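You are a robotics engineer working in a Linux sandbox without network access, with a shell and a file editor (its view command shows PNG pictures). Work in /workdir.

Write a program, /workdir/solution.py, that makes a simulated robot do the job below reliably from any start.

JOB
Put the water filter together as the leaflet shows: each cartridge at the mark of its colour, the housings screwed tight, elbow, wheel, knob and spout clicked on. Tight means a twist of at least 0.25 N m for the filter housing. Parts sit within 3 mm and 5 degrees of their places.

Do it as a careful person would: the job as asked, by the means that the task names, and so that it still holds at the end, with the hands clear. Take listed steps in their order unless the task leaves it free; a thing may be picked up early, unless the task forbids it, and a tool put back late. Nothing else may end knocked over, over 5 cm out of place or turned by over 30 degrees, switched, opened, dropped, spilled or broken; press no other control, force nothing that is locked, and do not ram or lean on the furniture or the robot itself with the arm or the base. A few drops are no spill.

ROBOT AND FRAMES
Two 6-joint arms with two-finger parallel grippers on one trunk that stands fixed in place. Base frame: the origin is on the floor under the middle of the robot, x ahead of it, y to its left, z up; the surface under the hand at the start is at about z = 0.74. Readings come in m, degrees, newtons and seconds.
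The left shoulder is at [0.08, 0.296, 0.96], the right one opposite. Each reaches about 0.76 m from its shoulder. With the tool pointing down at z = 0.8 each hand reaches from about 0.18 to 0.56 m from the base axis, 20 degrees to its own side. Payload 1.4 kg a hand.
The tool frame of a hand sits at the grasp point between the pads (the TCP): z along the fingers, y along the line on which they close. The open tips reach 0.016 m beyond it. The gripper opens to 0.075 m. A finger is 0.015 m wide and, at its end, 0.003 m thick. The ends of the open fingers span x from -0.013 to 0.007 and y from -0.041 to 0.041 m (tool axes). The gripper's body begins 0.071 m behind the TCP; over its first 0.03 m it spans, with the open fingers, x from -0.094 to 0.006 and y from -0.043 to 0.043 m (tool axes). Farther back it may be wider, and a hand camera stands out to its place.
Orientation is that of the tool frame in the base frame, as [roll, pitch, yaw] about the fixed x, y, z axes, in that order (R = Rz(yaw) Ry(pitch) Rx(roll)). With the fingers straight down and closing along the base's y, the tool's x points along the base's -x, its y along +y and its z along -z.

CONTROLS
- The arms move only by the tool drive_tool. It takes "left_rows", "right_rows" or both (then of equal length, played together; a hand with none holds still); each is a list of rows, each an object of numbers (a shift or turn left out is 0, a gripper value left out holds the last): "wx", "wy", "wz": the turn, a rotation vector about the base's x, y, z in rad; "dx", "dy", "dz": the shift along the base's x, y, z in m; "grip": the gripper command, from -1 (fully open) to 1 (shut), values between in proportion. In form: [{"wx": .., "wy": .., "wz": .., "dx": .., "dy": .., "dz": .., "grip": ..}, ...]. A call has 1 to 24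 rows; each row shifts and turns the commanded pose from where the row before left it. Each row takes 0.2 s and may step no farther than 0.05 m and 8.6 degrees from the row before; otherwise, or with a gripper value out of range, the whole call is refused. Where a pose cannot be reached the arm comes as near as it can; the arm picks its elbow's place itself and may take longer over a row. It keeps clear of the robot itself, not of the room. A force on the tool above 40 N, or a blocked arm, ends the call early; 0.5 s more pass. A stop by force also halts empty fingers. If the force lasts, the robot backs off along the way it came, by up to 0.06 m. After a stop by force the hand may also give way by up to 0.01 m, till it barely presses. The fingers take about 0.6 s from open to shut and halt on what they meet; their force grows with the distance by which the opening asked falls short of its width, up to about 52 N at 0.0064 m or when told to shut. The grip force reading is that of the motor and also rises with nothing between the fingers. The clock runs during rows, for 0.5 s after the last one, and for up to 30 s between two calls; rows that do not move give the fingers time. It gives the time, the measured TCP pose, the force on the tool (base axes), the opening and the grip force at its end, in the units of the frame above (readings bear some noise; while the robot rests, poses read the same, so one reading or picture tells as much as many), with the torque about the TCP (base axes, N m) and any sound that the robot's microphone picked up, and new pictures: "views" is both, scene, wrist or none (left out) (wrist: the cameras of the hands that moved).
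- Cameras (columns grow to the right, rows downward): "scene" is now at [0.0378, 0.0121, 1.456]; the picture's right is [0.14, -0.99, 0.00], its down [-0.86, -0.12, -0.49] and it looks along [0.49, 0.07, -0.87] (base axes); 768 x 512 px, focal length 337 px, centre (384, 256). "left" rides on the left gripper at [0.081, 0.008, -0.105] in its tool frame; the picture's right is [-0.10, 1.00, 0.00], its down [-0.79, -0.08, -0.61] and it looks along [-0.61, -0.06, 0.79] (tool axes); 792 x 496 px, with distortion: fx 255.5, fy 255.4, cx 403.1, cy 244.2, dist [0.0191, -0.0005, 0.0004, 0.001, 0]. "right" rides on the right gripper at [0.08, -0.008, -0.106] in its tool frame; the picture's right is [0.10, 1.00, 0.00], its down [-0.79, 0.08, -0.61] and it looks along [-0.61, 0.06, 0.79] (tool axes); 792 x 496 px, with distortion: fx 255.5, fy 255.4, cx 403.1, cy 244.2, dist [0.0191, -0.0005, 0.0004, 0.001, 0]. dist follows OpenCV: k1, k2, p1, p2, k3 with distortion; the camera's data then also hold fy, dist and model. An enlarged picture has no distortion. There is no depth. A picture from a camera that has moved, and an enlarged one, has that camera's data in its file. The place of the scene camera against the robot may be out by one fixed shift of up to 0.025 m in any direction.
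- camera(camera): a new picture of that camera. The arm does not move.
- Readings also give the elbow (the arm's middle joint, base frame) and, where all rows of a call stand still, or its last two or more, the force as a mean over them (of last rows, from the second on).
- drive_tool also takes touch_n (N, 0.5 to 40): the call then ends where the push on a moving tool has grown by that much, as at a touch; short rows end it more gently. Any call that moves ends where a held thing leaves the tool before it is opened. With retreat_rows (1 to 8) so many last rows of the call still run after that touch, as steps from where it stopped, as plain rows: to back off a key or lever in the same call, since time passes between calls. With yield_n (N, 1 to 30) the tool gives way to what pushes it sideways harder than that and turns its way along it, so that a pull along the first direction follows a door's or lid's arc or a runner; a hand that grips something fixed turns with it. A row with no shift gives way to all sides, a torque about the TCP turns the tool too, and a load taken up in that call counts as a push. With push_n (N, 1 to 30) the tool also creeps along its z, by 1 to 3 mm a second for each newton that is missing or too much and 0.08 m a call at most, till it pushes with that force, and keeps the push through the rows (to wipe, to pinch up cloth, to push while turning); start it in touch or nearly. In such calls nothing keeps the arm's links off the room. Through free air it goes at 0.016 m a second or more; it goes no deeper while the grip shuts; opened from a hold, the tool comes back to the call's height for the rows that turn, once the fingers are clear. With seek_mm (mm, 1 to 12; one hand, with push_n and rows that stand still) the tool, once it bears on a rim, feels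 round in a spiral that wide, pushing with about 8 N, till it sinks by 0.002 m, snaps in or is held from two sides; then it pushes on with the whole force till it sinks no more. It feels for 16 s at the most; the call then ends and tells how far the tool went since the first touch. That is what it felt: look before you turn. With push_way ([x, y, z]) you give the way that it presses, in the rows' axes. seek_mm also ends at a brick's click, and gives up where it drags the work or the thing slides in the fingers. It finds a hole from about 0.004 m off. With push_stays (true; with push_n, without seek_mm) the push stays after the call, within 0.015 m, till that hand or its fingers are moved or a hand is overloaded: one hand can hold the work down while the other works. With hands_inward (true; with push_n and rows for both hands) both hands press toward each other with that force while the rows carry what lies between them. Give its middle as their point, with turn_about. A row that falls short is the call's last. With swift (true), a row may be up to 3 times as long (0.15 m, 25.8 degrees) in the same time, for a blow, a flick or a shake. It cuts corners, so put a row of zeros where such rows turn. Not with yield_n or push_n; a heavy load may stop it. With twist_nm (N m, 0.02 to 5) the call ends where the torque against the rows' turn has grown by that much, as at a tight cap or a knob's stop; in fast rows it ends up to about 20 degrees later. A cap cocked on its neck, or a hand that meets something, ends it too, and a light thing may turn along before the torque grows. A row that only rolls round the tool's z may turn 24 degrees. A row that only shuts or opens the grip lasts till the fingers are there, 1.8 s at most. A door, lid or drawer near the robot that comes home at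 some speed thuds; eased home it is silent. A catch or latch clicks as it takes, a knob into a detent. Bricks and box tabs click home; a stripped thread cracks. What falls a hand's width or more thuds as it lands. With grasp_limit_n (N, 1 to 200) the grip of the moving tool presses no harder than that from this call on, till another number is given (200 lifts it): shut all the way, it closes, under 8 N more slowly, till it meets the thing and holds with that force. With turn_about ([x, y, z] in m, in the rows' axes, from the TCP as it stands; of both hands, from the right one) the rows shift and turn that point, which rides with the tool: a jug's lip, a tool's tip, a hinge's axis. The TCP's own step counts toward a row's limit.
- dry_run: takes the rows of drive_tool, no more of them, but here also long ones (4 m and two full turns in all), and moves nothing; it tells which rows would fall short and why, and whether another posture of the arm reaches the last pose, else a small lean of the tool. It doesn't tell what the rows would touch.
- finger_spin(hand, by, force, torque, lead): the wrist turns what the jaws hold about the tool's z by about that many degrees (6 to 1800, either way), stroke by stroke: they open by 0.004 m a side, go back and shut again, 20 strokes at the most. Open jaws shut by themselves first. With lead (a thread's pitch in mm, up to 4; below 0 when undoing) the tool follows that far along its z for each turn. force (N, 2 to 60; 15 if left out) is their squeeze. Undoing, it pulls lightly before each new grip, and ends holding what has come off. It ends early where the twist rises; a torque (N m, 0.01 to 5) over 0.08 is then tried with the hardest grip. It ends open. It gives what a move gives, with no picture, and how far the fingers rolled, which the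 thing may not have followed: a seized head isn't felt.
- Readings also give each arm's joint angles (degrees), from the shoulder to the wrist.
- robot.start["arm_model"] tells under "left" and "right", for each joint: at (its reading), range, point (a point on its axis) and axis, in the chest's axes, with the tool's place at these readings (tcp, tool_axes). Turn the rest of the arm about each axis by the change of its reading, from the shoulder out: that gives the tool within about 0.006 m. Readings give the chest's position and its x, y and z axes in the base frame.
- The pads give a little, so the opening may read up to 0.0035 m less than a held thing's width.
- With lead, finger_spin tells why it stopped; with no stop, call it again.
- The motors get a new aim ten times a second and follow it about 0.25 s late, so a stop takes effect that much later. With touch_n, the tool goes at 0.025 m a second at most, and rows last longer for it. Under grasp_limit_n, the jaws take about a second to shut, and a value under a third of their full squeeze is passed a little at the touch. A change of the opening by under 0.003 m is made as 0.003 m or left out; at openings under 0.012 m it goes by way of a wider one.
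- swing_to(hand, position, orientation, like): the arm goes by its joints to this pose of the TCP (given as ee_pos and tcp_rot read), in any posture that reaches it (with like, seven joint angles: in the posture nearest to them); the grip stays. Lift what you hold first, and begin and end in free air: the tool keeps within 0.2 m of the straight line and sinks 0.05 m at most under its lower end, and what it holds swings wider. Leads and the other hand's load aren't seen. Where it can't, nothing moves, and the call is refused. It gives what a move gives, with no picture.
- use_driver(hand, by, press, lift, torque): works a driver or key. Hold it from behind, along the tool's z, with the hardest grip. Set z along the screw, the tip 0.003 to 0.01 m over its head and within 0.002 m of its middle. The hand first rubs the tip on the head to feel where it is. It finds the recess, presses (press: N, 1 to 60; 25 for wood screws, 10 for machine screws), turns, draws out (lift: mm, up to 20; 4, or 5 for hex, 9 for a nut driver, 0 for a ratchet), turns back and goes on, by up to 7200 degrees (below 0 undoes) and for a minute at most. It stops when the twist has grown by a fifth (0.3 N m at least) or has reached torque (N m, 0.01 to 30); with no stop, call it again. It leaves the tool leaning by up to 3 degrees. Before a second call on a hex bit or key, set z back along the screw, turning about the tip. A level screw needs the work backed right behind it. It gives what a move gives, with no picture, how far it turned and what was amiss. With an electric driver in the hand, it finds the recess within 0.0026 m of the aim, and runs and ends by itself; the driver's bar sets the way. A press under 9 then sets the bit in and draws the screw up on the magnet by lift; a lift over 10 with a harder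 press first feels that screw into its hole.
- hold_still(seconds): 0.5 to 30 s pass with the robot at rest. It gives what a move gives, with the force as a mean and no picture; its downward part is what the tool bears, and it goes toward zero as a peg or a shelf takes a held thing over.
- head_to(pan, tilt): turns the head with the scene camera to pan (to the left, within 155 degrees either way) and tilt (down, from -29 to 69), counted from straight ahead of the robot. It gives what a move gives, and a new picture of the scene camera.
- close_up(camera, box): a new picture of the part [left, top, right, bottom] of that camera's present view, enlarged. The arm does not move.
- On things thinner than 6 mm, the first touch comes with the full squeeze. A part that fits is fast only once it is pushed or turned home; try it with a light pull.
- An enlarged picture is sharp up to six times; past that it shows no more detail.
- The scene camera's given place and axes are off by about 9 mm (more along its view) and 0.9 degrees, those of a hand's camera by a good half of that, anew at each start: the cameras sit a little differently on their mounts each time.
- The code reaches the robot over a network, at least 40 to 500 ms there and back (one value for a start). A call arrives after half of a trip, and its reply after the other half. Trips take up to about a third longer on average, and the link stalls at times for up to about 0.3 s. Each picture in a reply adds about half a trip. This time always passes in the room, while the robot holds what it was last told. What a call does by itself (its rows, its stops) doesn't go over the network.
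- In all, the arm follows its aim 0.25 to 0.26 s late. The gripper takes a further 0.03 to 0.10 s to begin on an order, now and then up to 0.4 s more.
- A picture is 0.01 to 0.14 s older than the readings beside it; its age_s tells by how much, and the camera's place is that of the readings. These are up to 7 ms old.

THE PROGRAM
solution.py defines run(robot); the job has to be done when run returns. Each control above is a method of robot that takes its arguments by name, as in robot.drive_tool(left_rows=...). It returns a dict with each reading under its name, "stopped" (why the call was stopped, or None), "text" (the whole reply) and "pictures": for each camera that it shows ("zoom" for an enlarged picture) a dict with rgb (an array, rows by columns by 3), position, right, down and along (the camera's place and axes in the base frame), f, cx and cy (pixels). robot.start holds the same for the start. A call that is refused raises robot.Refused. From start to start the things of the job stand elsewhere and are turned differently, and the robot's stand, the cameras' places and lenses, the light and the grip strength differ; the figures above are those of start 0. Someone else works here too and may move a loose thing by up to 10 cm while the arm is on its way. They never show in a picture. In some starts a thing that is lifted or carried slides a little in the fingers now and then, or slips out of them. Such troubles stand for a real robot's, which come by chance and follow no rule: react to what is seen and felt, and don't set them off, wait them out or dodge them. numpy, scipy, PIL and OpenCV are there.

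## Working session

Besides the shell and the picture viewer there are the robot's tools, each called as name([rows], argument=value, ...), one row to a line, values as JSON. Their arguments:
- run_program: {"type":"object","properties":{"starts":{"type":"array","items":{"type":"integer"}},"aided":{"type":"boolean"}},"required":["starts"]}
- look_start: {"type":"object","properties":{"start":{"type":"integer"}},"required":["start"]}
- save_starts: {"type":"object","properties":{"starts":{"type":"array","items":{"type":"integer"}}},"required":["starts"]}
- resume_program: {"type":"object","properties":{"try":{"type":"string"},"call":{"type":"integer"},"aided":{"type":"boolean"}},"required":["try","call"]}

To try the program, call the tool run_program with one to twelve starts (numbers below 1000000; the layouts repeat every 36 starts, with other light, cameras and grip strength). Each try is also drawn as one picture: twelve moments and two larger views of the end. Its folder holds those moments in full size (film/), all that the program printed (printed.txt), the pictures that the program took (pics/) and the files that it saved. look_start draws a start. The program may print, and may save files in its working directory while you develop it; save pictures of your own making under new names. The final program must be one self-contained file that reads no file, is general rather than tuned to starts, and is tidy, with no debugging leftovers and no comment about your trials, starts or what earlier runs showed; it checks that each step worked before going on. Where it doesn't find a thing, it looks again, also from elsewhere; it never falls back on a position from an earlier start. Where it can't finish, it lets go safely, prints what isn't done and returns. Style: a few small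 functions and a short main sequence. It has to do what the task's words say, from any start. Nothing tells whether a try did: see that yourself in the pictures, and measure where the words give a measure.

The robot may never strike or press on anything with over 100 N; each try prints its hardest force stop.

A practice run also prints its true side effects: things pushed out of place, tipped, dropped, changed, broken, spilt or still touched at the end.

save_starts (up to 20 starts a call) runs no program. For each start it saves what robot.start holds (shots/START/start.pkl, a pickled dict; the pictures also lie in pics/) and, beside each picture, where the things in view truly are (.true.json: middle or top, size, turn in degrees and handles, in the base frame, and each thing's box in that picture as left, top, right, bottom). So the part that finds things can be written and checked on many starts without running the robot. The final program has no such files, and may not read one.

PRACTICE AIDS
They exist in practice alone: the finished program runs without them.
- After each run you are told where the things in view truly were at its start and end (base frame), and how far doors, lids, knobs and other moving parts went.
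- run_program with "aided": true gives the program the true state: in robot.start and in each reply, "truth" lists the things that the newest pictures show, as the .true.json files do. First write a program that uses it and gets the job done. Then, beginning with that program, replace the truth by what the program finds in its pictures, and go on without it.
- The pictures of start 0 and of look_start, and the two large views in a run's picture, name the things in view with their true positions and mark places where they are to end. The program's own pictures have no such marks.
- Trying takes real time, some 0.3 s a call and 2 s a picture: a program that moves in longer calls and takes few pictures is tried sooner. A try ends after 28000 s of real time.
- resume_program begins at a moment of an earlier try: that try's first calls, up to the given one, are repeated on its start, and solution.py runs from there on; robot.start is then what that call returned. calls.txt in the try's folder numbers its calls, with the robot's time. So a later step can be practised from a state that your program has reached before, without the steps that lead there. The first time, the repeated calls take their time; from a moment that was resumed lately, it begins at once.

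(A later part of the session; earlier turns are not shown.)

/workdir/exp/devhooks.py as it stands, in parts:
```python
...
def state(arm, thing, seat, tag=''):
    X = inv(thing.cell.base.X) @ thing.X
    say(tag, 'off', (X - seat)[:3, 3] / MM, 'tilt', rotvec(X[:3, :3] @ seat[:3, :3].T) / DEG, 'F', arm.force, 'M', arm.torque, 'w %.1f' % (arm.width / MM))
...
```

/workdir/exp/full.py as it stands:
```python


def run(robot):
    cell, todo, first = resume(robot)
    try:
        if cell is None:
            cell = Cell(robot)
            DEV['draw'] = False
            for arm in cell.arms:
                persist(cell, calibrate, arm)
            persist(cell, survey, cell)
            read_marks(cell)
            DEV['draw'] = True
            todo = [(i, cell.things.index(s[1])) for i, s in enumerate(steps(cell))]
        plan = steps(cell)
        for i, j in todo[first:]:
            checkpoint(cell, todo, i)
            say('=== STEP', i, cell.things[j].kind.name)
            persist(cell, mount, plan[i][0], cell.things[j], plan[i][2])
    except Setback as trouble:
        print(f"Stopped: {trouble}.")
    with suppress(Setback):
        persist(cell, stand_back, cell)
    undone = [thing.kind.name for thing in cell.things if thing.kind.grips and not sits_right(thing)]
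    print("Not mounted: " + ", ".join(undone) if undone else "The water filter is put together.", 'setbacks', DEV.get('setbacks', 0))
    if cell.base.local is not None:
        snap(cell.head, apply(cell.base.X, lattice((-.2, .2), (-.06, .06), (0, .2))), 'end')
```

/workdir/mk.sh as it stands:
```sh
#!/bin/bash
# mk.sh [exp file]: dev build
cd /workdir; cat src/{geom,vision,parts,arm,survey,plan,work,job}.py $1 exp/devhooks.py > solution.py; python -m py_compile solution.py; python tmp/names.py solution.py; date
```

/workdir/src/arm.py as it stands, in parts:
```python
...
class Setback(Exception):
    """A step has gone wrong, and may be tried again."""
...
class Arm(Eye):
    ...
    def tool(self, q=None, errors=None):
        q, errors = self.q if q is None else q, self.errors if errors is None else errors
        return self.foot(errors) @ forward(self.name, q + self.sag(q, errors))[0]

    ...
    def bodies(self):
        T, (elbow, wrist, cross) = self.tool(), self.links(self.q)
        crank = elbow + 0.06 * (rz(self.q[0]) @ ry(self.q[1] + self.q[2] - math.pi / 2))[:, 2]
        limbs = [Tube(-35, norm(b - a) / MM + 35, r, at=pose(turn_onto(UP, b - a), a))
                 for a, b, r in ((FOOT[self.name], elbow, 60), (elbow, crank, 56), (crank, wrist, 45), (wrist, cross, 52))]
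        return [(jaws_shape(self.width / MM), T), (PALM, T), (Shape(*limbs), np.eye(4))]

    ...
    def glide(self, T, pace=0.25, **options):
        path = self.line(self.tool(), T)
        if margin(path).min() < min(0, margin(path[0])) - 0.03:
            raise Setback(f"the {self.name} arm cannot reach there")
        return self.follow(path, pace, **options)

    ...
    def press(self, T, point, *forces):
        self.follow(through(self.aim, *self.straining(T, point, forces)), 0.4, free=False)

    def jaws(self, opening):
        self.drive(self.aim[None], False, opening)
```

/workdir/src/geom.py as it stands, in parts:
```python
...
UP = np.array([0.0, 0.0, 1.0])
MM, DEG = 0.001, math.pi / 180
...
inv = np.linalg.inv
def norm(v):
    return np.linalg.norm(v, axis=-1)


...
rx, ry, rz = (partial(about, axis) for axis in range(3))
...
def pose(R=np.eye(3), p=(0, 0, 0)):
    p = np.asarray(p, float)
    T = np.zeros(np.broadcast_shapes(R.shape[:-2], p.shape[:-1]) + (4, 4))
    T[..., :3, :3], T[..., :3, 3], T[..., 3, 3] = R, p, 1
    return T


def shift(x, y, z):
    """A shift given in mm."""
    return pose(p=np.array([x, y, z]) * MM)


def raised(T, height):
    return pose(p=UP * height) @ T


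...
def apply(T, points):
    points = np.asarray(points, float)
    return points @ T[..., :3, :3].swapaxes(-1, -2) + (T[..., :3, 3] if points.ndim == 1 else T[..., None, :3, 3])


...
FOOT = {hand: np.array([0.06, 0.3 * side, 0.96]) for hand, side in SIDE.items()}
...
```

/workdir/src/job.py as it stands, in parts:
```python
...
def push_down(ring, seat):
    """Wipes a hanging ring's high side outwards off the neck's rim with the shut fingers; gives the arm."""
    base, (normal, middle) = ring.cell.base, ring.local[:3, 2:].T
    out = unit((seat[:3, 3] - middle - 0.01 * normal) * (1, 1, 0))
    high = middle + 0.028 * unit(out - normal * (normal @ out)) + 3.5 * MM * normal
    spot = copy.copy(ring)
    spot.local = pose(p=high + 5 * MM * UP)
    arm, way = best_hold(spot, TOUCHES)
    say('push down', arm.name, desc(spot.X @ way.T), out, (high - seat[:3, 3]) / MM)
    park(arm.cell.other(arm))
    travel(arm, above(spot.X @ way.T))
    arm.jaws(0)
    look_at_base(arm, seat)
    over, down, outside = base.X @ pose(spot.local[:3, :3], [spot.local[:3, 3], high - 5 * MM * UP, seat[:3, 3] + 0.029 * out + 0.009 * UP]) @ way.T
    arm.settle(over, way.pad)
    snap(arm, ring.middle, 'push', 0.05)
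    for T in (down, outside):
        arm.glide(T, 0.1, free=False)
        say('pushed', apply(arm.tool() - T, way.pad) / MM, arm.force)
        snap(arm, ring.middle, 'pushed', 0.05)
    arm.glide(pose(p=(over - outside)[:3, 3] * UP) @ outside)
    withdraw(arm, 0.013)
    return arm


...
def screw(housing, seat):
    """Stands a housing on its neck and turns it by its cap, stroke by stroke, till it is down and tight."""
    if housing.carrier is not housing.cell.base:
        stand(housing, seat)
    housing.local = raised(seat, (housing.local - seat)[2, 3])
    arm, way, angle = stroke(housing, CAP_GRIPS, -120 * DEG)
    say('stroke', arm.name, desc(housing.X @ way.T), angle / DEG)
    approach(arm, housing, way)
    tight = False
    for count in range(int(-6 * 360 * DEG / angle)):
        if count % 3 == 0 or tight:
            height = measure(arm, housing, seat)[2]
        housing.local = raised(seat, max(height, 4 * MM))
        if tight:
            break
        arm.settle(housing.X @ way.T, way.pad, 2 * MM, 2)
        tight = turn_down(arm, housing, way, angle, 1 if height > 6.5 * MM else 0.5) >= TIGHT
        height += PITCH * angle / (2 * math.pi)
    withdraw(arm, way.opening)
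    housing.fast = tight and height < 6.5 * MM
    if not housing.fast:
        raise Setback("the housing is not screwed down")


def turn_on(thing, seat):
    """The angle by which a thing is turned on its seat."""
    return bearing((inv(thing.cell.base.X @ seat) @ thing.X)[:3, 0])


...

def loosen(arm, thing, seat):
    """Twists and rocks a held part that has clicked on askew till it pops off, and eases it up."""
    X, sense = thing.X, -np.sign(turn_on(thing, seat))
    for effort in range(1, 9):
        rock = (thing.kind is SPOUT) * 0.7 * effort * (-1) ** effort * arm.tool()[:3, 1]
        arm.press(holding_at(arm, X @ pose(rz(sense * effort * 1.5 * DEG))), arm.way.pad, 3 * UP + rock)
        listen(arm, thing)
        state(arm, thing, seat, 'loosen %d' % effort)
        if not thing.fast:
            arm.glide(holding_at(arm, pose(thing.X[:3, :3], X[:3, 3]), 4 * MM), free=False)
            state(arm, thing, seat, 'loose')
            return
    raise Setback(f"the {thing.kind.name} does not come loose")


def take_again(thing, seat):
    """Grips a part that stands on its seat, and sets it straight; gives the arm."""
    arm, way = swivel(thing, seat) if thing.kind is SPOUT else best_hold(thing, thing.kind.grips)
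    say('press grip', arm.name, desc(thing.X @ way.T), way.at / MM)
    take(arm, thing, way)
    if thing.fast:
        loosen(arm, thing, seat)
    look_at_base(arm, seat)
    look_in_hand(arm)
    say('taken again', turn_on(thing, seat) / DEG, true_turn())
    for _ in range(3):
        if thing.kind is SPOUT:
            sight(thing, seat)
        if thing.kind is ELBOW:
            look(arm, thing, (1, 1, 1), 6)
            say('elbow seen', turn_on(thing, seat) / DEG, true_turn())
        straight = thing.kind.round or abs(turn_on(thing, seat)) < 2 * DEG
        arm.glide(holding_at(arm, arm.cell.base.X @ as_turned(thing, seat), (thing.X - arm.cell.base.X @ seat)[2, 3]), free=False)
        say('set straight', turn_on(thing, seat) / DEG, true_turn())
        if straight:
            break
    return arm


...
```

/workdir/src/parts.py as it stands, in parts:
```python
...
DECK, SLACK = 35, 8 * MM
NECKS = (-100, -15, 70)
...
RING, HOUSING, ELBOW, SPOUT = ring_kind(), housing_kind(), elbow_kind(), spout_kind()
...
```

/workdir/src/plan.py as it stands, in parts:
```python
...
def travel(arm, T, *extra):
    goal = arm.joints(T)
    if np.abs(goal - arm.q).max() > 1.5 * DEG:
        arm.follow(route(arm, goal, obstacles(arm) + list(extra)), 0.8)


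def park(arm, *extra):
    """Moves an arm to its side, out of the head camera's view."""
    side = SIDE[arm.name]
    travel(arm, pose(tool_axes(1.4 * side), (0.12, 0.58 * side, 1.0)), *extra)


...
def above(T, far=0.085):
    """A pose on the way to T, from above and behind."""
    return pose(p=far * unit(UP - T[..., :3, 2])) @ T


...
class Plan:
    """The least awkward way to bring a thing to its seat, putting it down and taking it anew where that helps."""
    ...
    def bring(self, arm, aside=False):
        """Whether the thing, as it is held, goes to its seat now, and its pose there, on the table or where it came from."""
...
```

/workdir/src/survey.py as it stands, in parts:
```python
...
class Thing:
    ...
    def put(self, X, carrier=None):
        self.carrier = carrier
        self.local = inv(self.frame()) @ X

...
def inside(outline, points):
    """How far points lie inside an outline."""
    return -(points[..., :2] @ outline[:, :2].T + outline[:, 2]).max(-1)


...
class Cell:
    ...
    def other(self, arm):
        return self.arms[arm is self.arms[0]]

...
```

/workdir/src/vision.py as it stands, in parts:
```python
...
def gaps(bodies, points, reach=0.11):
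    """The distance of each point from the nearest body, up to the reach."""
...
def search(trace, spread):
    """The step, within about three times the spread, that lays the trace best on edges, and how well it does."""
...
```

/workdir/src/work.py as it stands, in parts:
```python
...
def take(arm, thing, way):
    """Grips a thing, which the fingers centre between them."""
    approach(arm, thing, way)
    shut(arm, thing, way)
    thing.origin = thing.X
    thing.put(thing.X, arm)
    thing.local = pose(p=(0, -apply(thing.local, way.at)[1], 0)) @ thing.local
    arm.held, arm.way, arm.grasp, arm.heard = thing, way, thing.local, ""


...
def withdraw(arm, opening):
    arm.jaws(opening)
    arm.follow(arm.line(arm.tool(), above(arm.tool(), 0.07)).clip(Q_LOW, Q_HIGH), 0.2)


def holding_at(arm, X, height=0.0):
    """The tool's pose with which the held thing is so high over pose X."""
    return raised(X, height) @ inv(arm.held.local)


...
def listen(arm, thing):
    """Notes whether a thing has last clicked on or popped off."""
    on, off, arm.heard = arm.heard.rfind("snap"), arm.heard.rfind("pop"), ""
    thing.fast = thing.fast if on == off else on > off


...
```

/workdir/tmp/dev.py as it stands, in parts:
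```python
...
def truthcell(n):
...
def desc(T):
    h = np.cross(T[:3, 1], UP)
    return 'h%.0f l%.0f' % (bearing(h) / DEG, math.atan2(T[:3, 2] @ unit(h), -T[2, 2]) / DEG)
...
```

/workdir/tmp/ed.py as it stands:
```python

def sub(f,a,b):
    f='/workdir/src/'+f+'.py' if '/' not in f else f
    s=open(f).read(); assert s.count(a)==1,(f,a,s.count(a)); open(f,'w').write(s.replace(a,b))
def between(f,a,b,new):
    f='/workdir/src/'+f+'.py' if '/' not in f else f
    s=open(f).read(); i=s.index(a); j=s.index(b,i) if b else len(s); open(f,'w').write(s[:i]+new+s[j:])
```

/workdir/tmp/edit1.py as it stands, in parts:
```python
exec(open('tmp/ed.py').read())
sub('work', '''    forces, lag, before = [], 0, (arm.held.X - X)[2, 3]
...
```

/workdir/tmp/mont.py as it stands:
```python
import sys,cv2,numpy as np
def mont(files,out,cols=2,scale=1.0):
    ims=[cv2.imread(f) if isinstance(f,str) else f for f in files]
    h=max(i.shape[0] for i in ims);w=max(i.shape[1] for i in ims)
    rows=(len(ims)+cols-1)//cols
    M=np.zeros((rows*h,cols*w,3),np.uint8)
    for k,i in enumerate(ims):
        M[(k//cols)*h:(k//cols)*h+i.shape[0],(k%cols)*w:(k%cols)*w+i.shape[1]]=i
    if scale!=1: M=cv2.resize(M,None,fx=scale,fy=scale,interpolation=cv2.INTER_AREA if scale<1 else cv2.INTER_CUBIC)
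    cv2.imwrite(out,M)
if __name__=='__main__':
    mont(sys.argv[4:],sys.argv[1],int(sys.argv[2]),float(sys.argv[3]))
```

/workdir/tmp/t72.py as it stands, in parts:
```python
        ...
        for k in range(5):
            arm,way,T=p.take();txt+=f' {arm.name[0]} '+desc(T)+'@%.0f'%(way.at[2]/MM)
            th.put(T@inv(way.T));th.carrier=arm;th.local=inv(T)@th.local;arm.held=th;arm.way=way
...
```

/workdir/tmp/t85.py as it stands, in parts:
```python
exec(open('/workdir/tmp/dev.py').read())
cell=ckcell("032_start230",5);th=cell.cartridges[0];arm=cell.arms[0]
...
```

```bash
cd /workdir && cat > tmp/edit2.py <<'E'
exec(open('tmp/ed.py').read())
sub('work', '''    park(arm.cell.other(arm))
    travel(arm, above(thing.X @ way.T))
    arm.jaws(way.opening)
''', '''    park(arm.cell.other(arm))
    arm.heard = ""
    travel(arm, above(thing.X @ way.T))
    arm.jaws(way.opening)
''')
sub('work', '''    arm.held, arm.way, arm.grasp, arm.heard = thing, way, thing.local, ""
''', '''    arm.held, arm.way, arm.grasp = thing, way, thing.local
    listen(arm, thing)
''')
between('job', 'def loosen(', 'def take_again(', '''def loosen(arm, thing, seat):
    """Twists and rocks a held part that has clicked on askew till it pops off, and eases it up."""
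    X, sense = thing.X, -np.sign(turn_on(thing, seat))
    for effort in range(1, 9):
        rock = (thing.kind is SPOUT) * 0.7 * effort * (-1) ** effort * arm.tool()[:3, 1]
        arm.press(holding_at(arm, X @ pose(rz(sense * effort * 1.5 * DEG))), arm.way.pad, 3 * UP + rock)
        listen(arm, thing)
        state(arm, thing, seat, 'loosen %d' % effort)
        if not thing.fast:
            break
    thing.fast = False
    arm.glide(holding_at(arm, pose(thing.X[:3, :3], X[:3, 3]), 4 * MM), free=False)
    state(arm, thing, seat, 'loose')


''')
sub('job', '''        withdraw(arm, way.opening)
    raise Setback("the spout does not turn")''', '''        withdraw(arm, way.opening)
        listen(arm, spout)
    raise Setback("the spout does not turn")''')
E
python tmp/edit2.py
cat > tmp/t108.py <<'E'
import glob,re,numpy as np
for f in sorted(glob.glob('/workdir/runs/03[0-7]_*/log.txt')):
    pos={};step=''
    for l in open(f):
        if '=== STEP' in l: step=l.split('STEP')[1].strip()
        m=re.search(r'fit find (.*?) share ([\d.]+) n \d+ at \[(.*?)\]',l)
        if m:
            p=np.array(m[3].split(),float)
            if step and m[1] in pos:
                d=[np.linalg.norm((p-q)[:2]) for q in pos[m[1]]]
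                print(f.split('/')[-2],'step',step,'|',m[1],m[2],pos[m[1]][np.argmin(d)].round(),'->',p.round(),round(min(d)))
            else: pos.setdefault(m[1],[]).append(p)
E
python tmp/t108.py
```

```text
030_start216 step 8 housing | housing 0.87 [ 422. -357.  771.] -> [ 466. -322.  771.] 56
030_start224 step 3 green cartridge | green cartridge 0.91 [358. 483. 740.] -> [340. 496. 757.] 22
030_start224 step 12 spout | spout 0.50 [ 660. -160.  743.] -> [289.  71. 751.] 437
030_start224 step 12 spout | spout 0.34 [ 660. -160.  743.] -> [451. -61. 755.] 231
030_start224 step 12 spout | spout 0.59 [ 660. -160.  743.] -> [288.  75. 749.] 439
030_start224 step 12 spout | spout 0.47 [ 660. -160.  743.] -> [289.  71. 748.] 437
030_start224 step 12 spout | spout 0.31 [ 660. -160.  743.] -> [451. -65. 751.] 229
030_start224 step 12 spout | spout 0.55 [ 660. -160.  743.] -> [288.  75. 748.] 439
030_start224 step 12 spout | spout 0.50 [ 660. -160.  743.] -> [290.  71. 749.] 436
030_start224 step 12 spout | spout 0.31 [ 660. -160.  743.] -> [453. -52. 750.] 233
030_start224 step 12 spout | spout 0.40 [ 660. -160.  743.] -> [320.  76. 749.] 414
030_start224 step 12 spout | spout 0.42 [ 660. -160.  743.] -> [ 897. -494.  756.] 410
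030_start224 step 12 spout | spout 0.45 [ 660. -160.  743.] -> [ 660. -192.  754.] 32
030_start224 step 12 spout | spout 0.38 [ 660. -160.  743.] -> [657.  17. 750.] 177
030_start224 step 12 spout | spout 0.58 [ 660. -160.  743.] -> [ 564. -112.  751.] 107
031_start284 step 9 elbow | housing 0.49 [ 623. -195.  859.] -> [ 623. -195.  860.] 1
031_start284 step 9 elbow | housing 0.49 [ 620. -196.  859.] -> [ 620. -196.  859.] 0
031_start284 step 9 elbow | housing 0.49 [ 701. -220.  769.] -> [ 701. -220.  768.] 0
031_start284 step 9 elbow | housing 0.63 [ 623. -195.  859.] -> [ 622. -186.  739.] 9
032_start228 step 6 housing | housing 0.87 [ 391. -271.  769.] -> [ 415. -226.  770.] 51
032_start233 step 7 housing | housing 0.81 [ 361. -392.  771.] -> [ 389. -450.  771.] 64
032_start235 step 1 ring | spout 0.45 [ 572. -357.  743.] -> [ 295. -120.  754.] 363
032_start235 step 1 ring | spout 0.25 [ 572. -357.  743.] -> [ 763. -499.  748.] 238
032_start235 step 1 ring | spout 0.54 [ 572. -357.  743.] -> [ 572. -363.  744.] 7
032_start235 step 1 ring | spout 0.32 [ 572. -357.  743.] -> [480. 584. 753.] 945
032_start235 step 1 ring | spout 0.31 [ 572. -357.  743.] -> [266. 147. 752.] 589
032_start235 step 1 ring | spout 0.44 [ 572. -357.  743.] -> [ 297. -121.  752.] 362
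032_start235 step 1 ring | spout 0.24 [ 572. -357.  743.] -> [ 744. -397.  754.] 177
032_start235 step 1 ring | spout 0.54 [ 572. -357.  743.] -> [ 570. -362.  745.] 6
032_start235 step 1 ring | spout 0.40 [ 572. -357.  743.] -> [ 295. -120.  753.] 364
032_start235 step 1 ring | spout 0.34 [ 572. -357.  743.] -> [426.  98. 754.] 477
032_start235 step 1 ring | spout 0.55 [ 572. -357.  743.] -> [ 572. -363.  744.] 7
032_start236 step 6 housing | housing 0.43 [ 470. -267.  769.] -> [ 494. -178.  769.] 93
032_start236 step 6 housing | housing 0.42 [ 470. -267.  769.] -> [ 495. -175.  766.] 95
032_start236 step 6 housing | housing 0.44 [ 470. -267.  769.] -> [ 491. -180.  767.] 89
032_start236 step 6 housing | housing 0.71 [ 295. -136.  769.] -> [ 383. -152.  770.] 89
034_start239 step 7 housing | housing 0.81 [ 405. -380.  770.] -> [ 591. -209.  770.] 253
034_start240 step 11 knob | knob 0.96 [315.   4. 740.] -> [374.  22. 740.] 62
034_start244 step 3 green cartridge | green cartridge 0.94 [358. 525. 740.] -> [353. 517. 740.] 9
034_start244 step 3 green cartridge | green cartridge 0.95 [358. 525. 740.] -> [355. 506. 741.] 20
034_start245 step 6 housing | housing 0.69 [ 406. -241.  769.] -> [ 401. -207.  770.] 34
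034_start247 step 8 housing | housing 0.87 [ 531. -326.  768.] -> [ 582. -307.  769.] 54
034_start248 step 1 ring | ring 0.96 [452.  68. 754.] -> [456.  63. 754.] 6
034_start248 step 1 ring | ring 0.57 [461. -22. 754.] -> [621.   2. 775.] 162
034_start248 step 1 ring | ring 0.53 [461. -22. 754.] -> [619.   4. 775.] 159
034_start248 step 1 ring | ring 0.55 [461. -22. 754.] -> [620.   4. 775.] 161
034_start248 step 1 ring | ring 0.59 [461. -22. 754.] -> [620.   3. 775.] 161
036_start343 step 6 housing | base 0.10 [508. -75. 756.] -> [ 951. -424.  738.] 564
036_start343 step 6 housing | base 0.15 [508. -75. 756.] -> [ 876. -689.  738.] 716
036_start343 step 6 housing | base 0.08 [508. -75. 756.] -> [906. 311. 738.] 555
036_start343 step 6 housing | base 0.51 [508. -75. 756.] -> [514. -64. 738.] 12
036_start343 step 6 housing | base 0.75 [508. -75. 756.] -> [511. -62. 739.] 13
036_start343 step 7 housing | housing 0.76 [ 248. -484.  770.] -> [ 282. -462.  771.] 41
036_start345 step 6 housing | housing 0.92 [309. -24. 768.] -> [257. 184. 768.] 214
036_start358 step 6 housing | housing 0.77 [ 286. -141.  770.] -> [345. -26. 770.] 130
036_start358 step 7 housing | housing 0.85 [ 384. -451.  769.] -> [ 331. -431.  770.] 56
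036_start358 step 7 housing | housing 0.86 [ 384. -451.  769.] -> [ 445. -453.  769.] 61
036_start359 step 8 housing | housing 0.92 [ 290. -408.  769.] -> [ 353. -490.  769.] 103
037_start360 step 11 knob | knob 0.95 [367. -57. 740.] -> [397.  14. 740.] 76
037_start362 step 7 housing | housing 0.91 [ 598. -342.  769.] -> [ 602. -453.  770.] 111
037_start364 step 4 black cartridge | black cartridge 0.93 [358. 500. 740.] -> [360. 500. 740.] 2
037_start364 step 7 housing | housing 0.79 [ 323. -280.  768.] -> [ 260. -313.  769.] 71
037_start365 step 11 knob | knob 0.98 [ 404. -244.  740.] -> [ 366. -291.  740.] 60
037_start367 step 3 white cartridge | housing 0.86 [ 215. -416.  770.] -> [ 276. -476.  772.] 85
037_start379 step 7 housing | housing 0.81 [ 256. -475.  770.] -> [ 282. -450.  770.] 35
037_start381 step 11 knob | knob 0.95 [ 259. -111.  740.] -> [ 232. -159.  740.] 56
```

```bash
cd /workdir && cat > tmp/t109.py <<'E'
exec(open('/workdir/tmp/dev.py').read())
rng=np.random.default_rng(int(sys.argv[1]))
for n in map(int,sys.argv[2:]):
    cell=truthcell(n);out=[]
    flip=cell.base.X[1,0]>0;necks=[shift(x,0,DECK) for x in NECKS];o=necks[::-1] if flip else necks
    S=[(r,raised(s,.0215),4) for r,s in zip(cell.rings,necks)]+[(c,s,24) for c,s in list(zip(cell.cartridges,necks))[::1 if flip else -1]]+[(h,raised(s,.012),80) for h,s in zip(cell.housings,o)]
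    S+=[(cell.elbow,shift(-170,28,DECK)@pose(rz(math.pi)),14),(cell.wheel,shift(-170,-28,DECK),8),(cell.knob,shift(160,-28,DECK),12),(cell.spout,shift(160,30,DECK)@pose(rz(-math.pi/2)),22)]
    for th,seat,rise in S:
        if th.local is None: continue
        X0=th.X;reach=lambda X:min(norm((apply(X,th.kind.middle)-f)[:2]) for f in FOOT.values())
        if th.kind not in (RING,SPOUT):
            for _ in range(200):
                d=rng.uniform(0.05,0.1)*rz(rng.uniform(0,7))[:,0];X=pose(p=d)@X0;c=apply(X,th.kind.corners)
                gap=min(gaps(cell.bodies(th),c).min(),inside(cell.outline,c).min())
                if gap>0.015 and reach(X)<max(reach(X0),0.6): break
            th.put(X);txt=''
            p=Plan(th,seat,rise*MM+0.012)
            try:
                for k in range(6):
                    arm,way,T=p.take();txt+=f' {arm.name[0]} '+desc(T)
                    th.put(T@inv(way.T));th.carrier=arm;th.local=inv(T)@th.local;arm.held=th;arm.way=way
                    final,Y=p.bring(arm);txt+='>'+desc(Y@inv(th.local))
                    arm.held=None;th.put(Y)
                    if final:break
                else: txt+=' FAIL loop'
            except Setback as e: txt+=' FAIL '+str(e)[-14:]
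            print(n,th.kind.name,apply(X,th.kind.middle)/MM,'gap %.0f reach %.0f'%(gap/MM,reach(X)/MM),txt,flush=True)
            if 'FAIL' in txt: pickle.dump([t.local is not None and t.X for t in cell.things],open('/workdir/tmp/fail_%d_%d.pkl'%(n,cell.things.index(th)),'wb'))
        th.put(cell.base.X@seat@(shift(0,0,-8) if th.kind is HOUSING else shift(0,0,-21.5) if th.kind is RING else np.eye(4)),cell.base)
E
./mk.sh exp/full.py; (OMP_NUM_THREADS=1 nice -n 19 python tmp/t109.py 1 $(seq 0 35) > tmp/t109.out 2>&1 &) ; sleep 45; cat tmp/t109.out
```

```text
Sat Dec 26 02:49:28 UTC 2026
0 green cartridge [454.47 526.34 785.  ] gap 69 reach 455  l h31 l45>h-22 l45
0 black cartridge [595.59 453.01 785.  ] gap 79 reach 557  l h16 l45>h-12 l45
0 white cartridge [647.56 394.88 785.  ] gap 32 reach 595  l h9 l45>h-2 l45
0 housing [ 487.66 -229.76  768.7 ] gap 39 reach 433  r h81 l15>h90 l15 l h-90 l-30>h-2 l60
0 housing [ 283.32 -139.08  768.7 ] gap 21 reach 275  r h-63 l-30>h43 l60
0 housing [ 554.75 -341.86  768.7 ] gap 110 reach 497  r h-15 l15>h-60 l15 r h-60 l-30>h38 l60
0 elbow [463.21 480.96 748.99] gap 81 reach 442  l h93 l-0>h-0 l-0 r h90 l48>h-65 l-42 l h-60 l30>h-12 l30
0 wheel [257.3  381.17 746.25] gap 34 reach 213  l h21 l-20>h113 l-20
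0 knob [ 273.19 -101.92  750.75] gap 49 reach 291  l h-65 l20>h-32 l20
1 white cartridge [452.06 299.21 785.  ] gap 31 reach 392  l h-1 l45>h-26 l45
1 black cartridge [652.82 371.16 785.  ] gap 26 reach 597  l h1 l60>h-21 l60
1 green cartridge [410.12 566.19 785.  ] gap 110 reach 440  l h36 l45>h-11 l45
1 housing [ 508.78 -115.33  768.7 ] gap 15 reach 485  r h-11 l15>h60 l15 l h60 l-30>h-11 l60
1 housing [ 377.62 -235.84  768.7 ] gap 28 reach 324  r h95 l-30>h34 l60
1 housing [ 491.43 -289.93  768.7 ] gap 36 reach 432  r h91 l-31>h29 l60
1 elbow [322.06 485.45 748.99] gap 98 reach 321  l h-62 l-35>h4 l55
1 wheel [304.73 240.94 746.25] gap 81 reach 252  r h64 l40>h29 l40
1 knob [263.04  43.67 750.75] gap 38 reach 327  l h-70 l20>h-1 l20
2 green cartridge [351.84 575.2  785.  ] gap 110 reach 401  l h46 l45>h-24 l45
2 black cartridge [603.75 497.11 785.  ] gap 86 reach 578  l h-2 l45>h-19 l45
```

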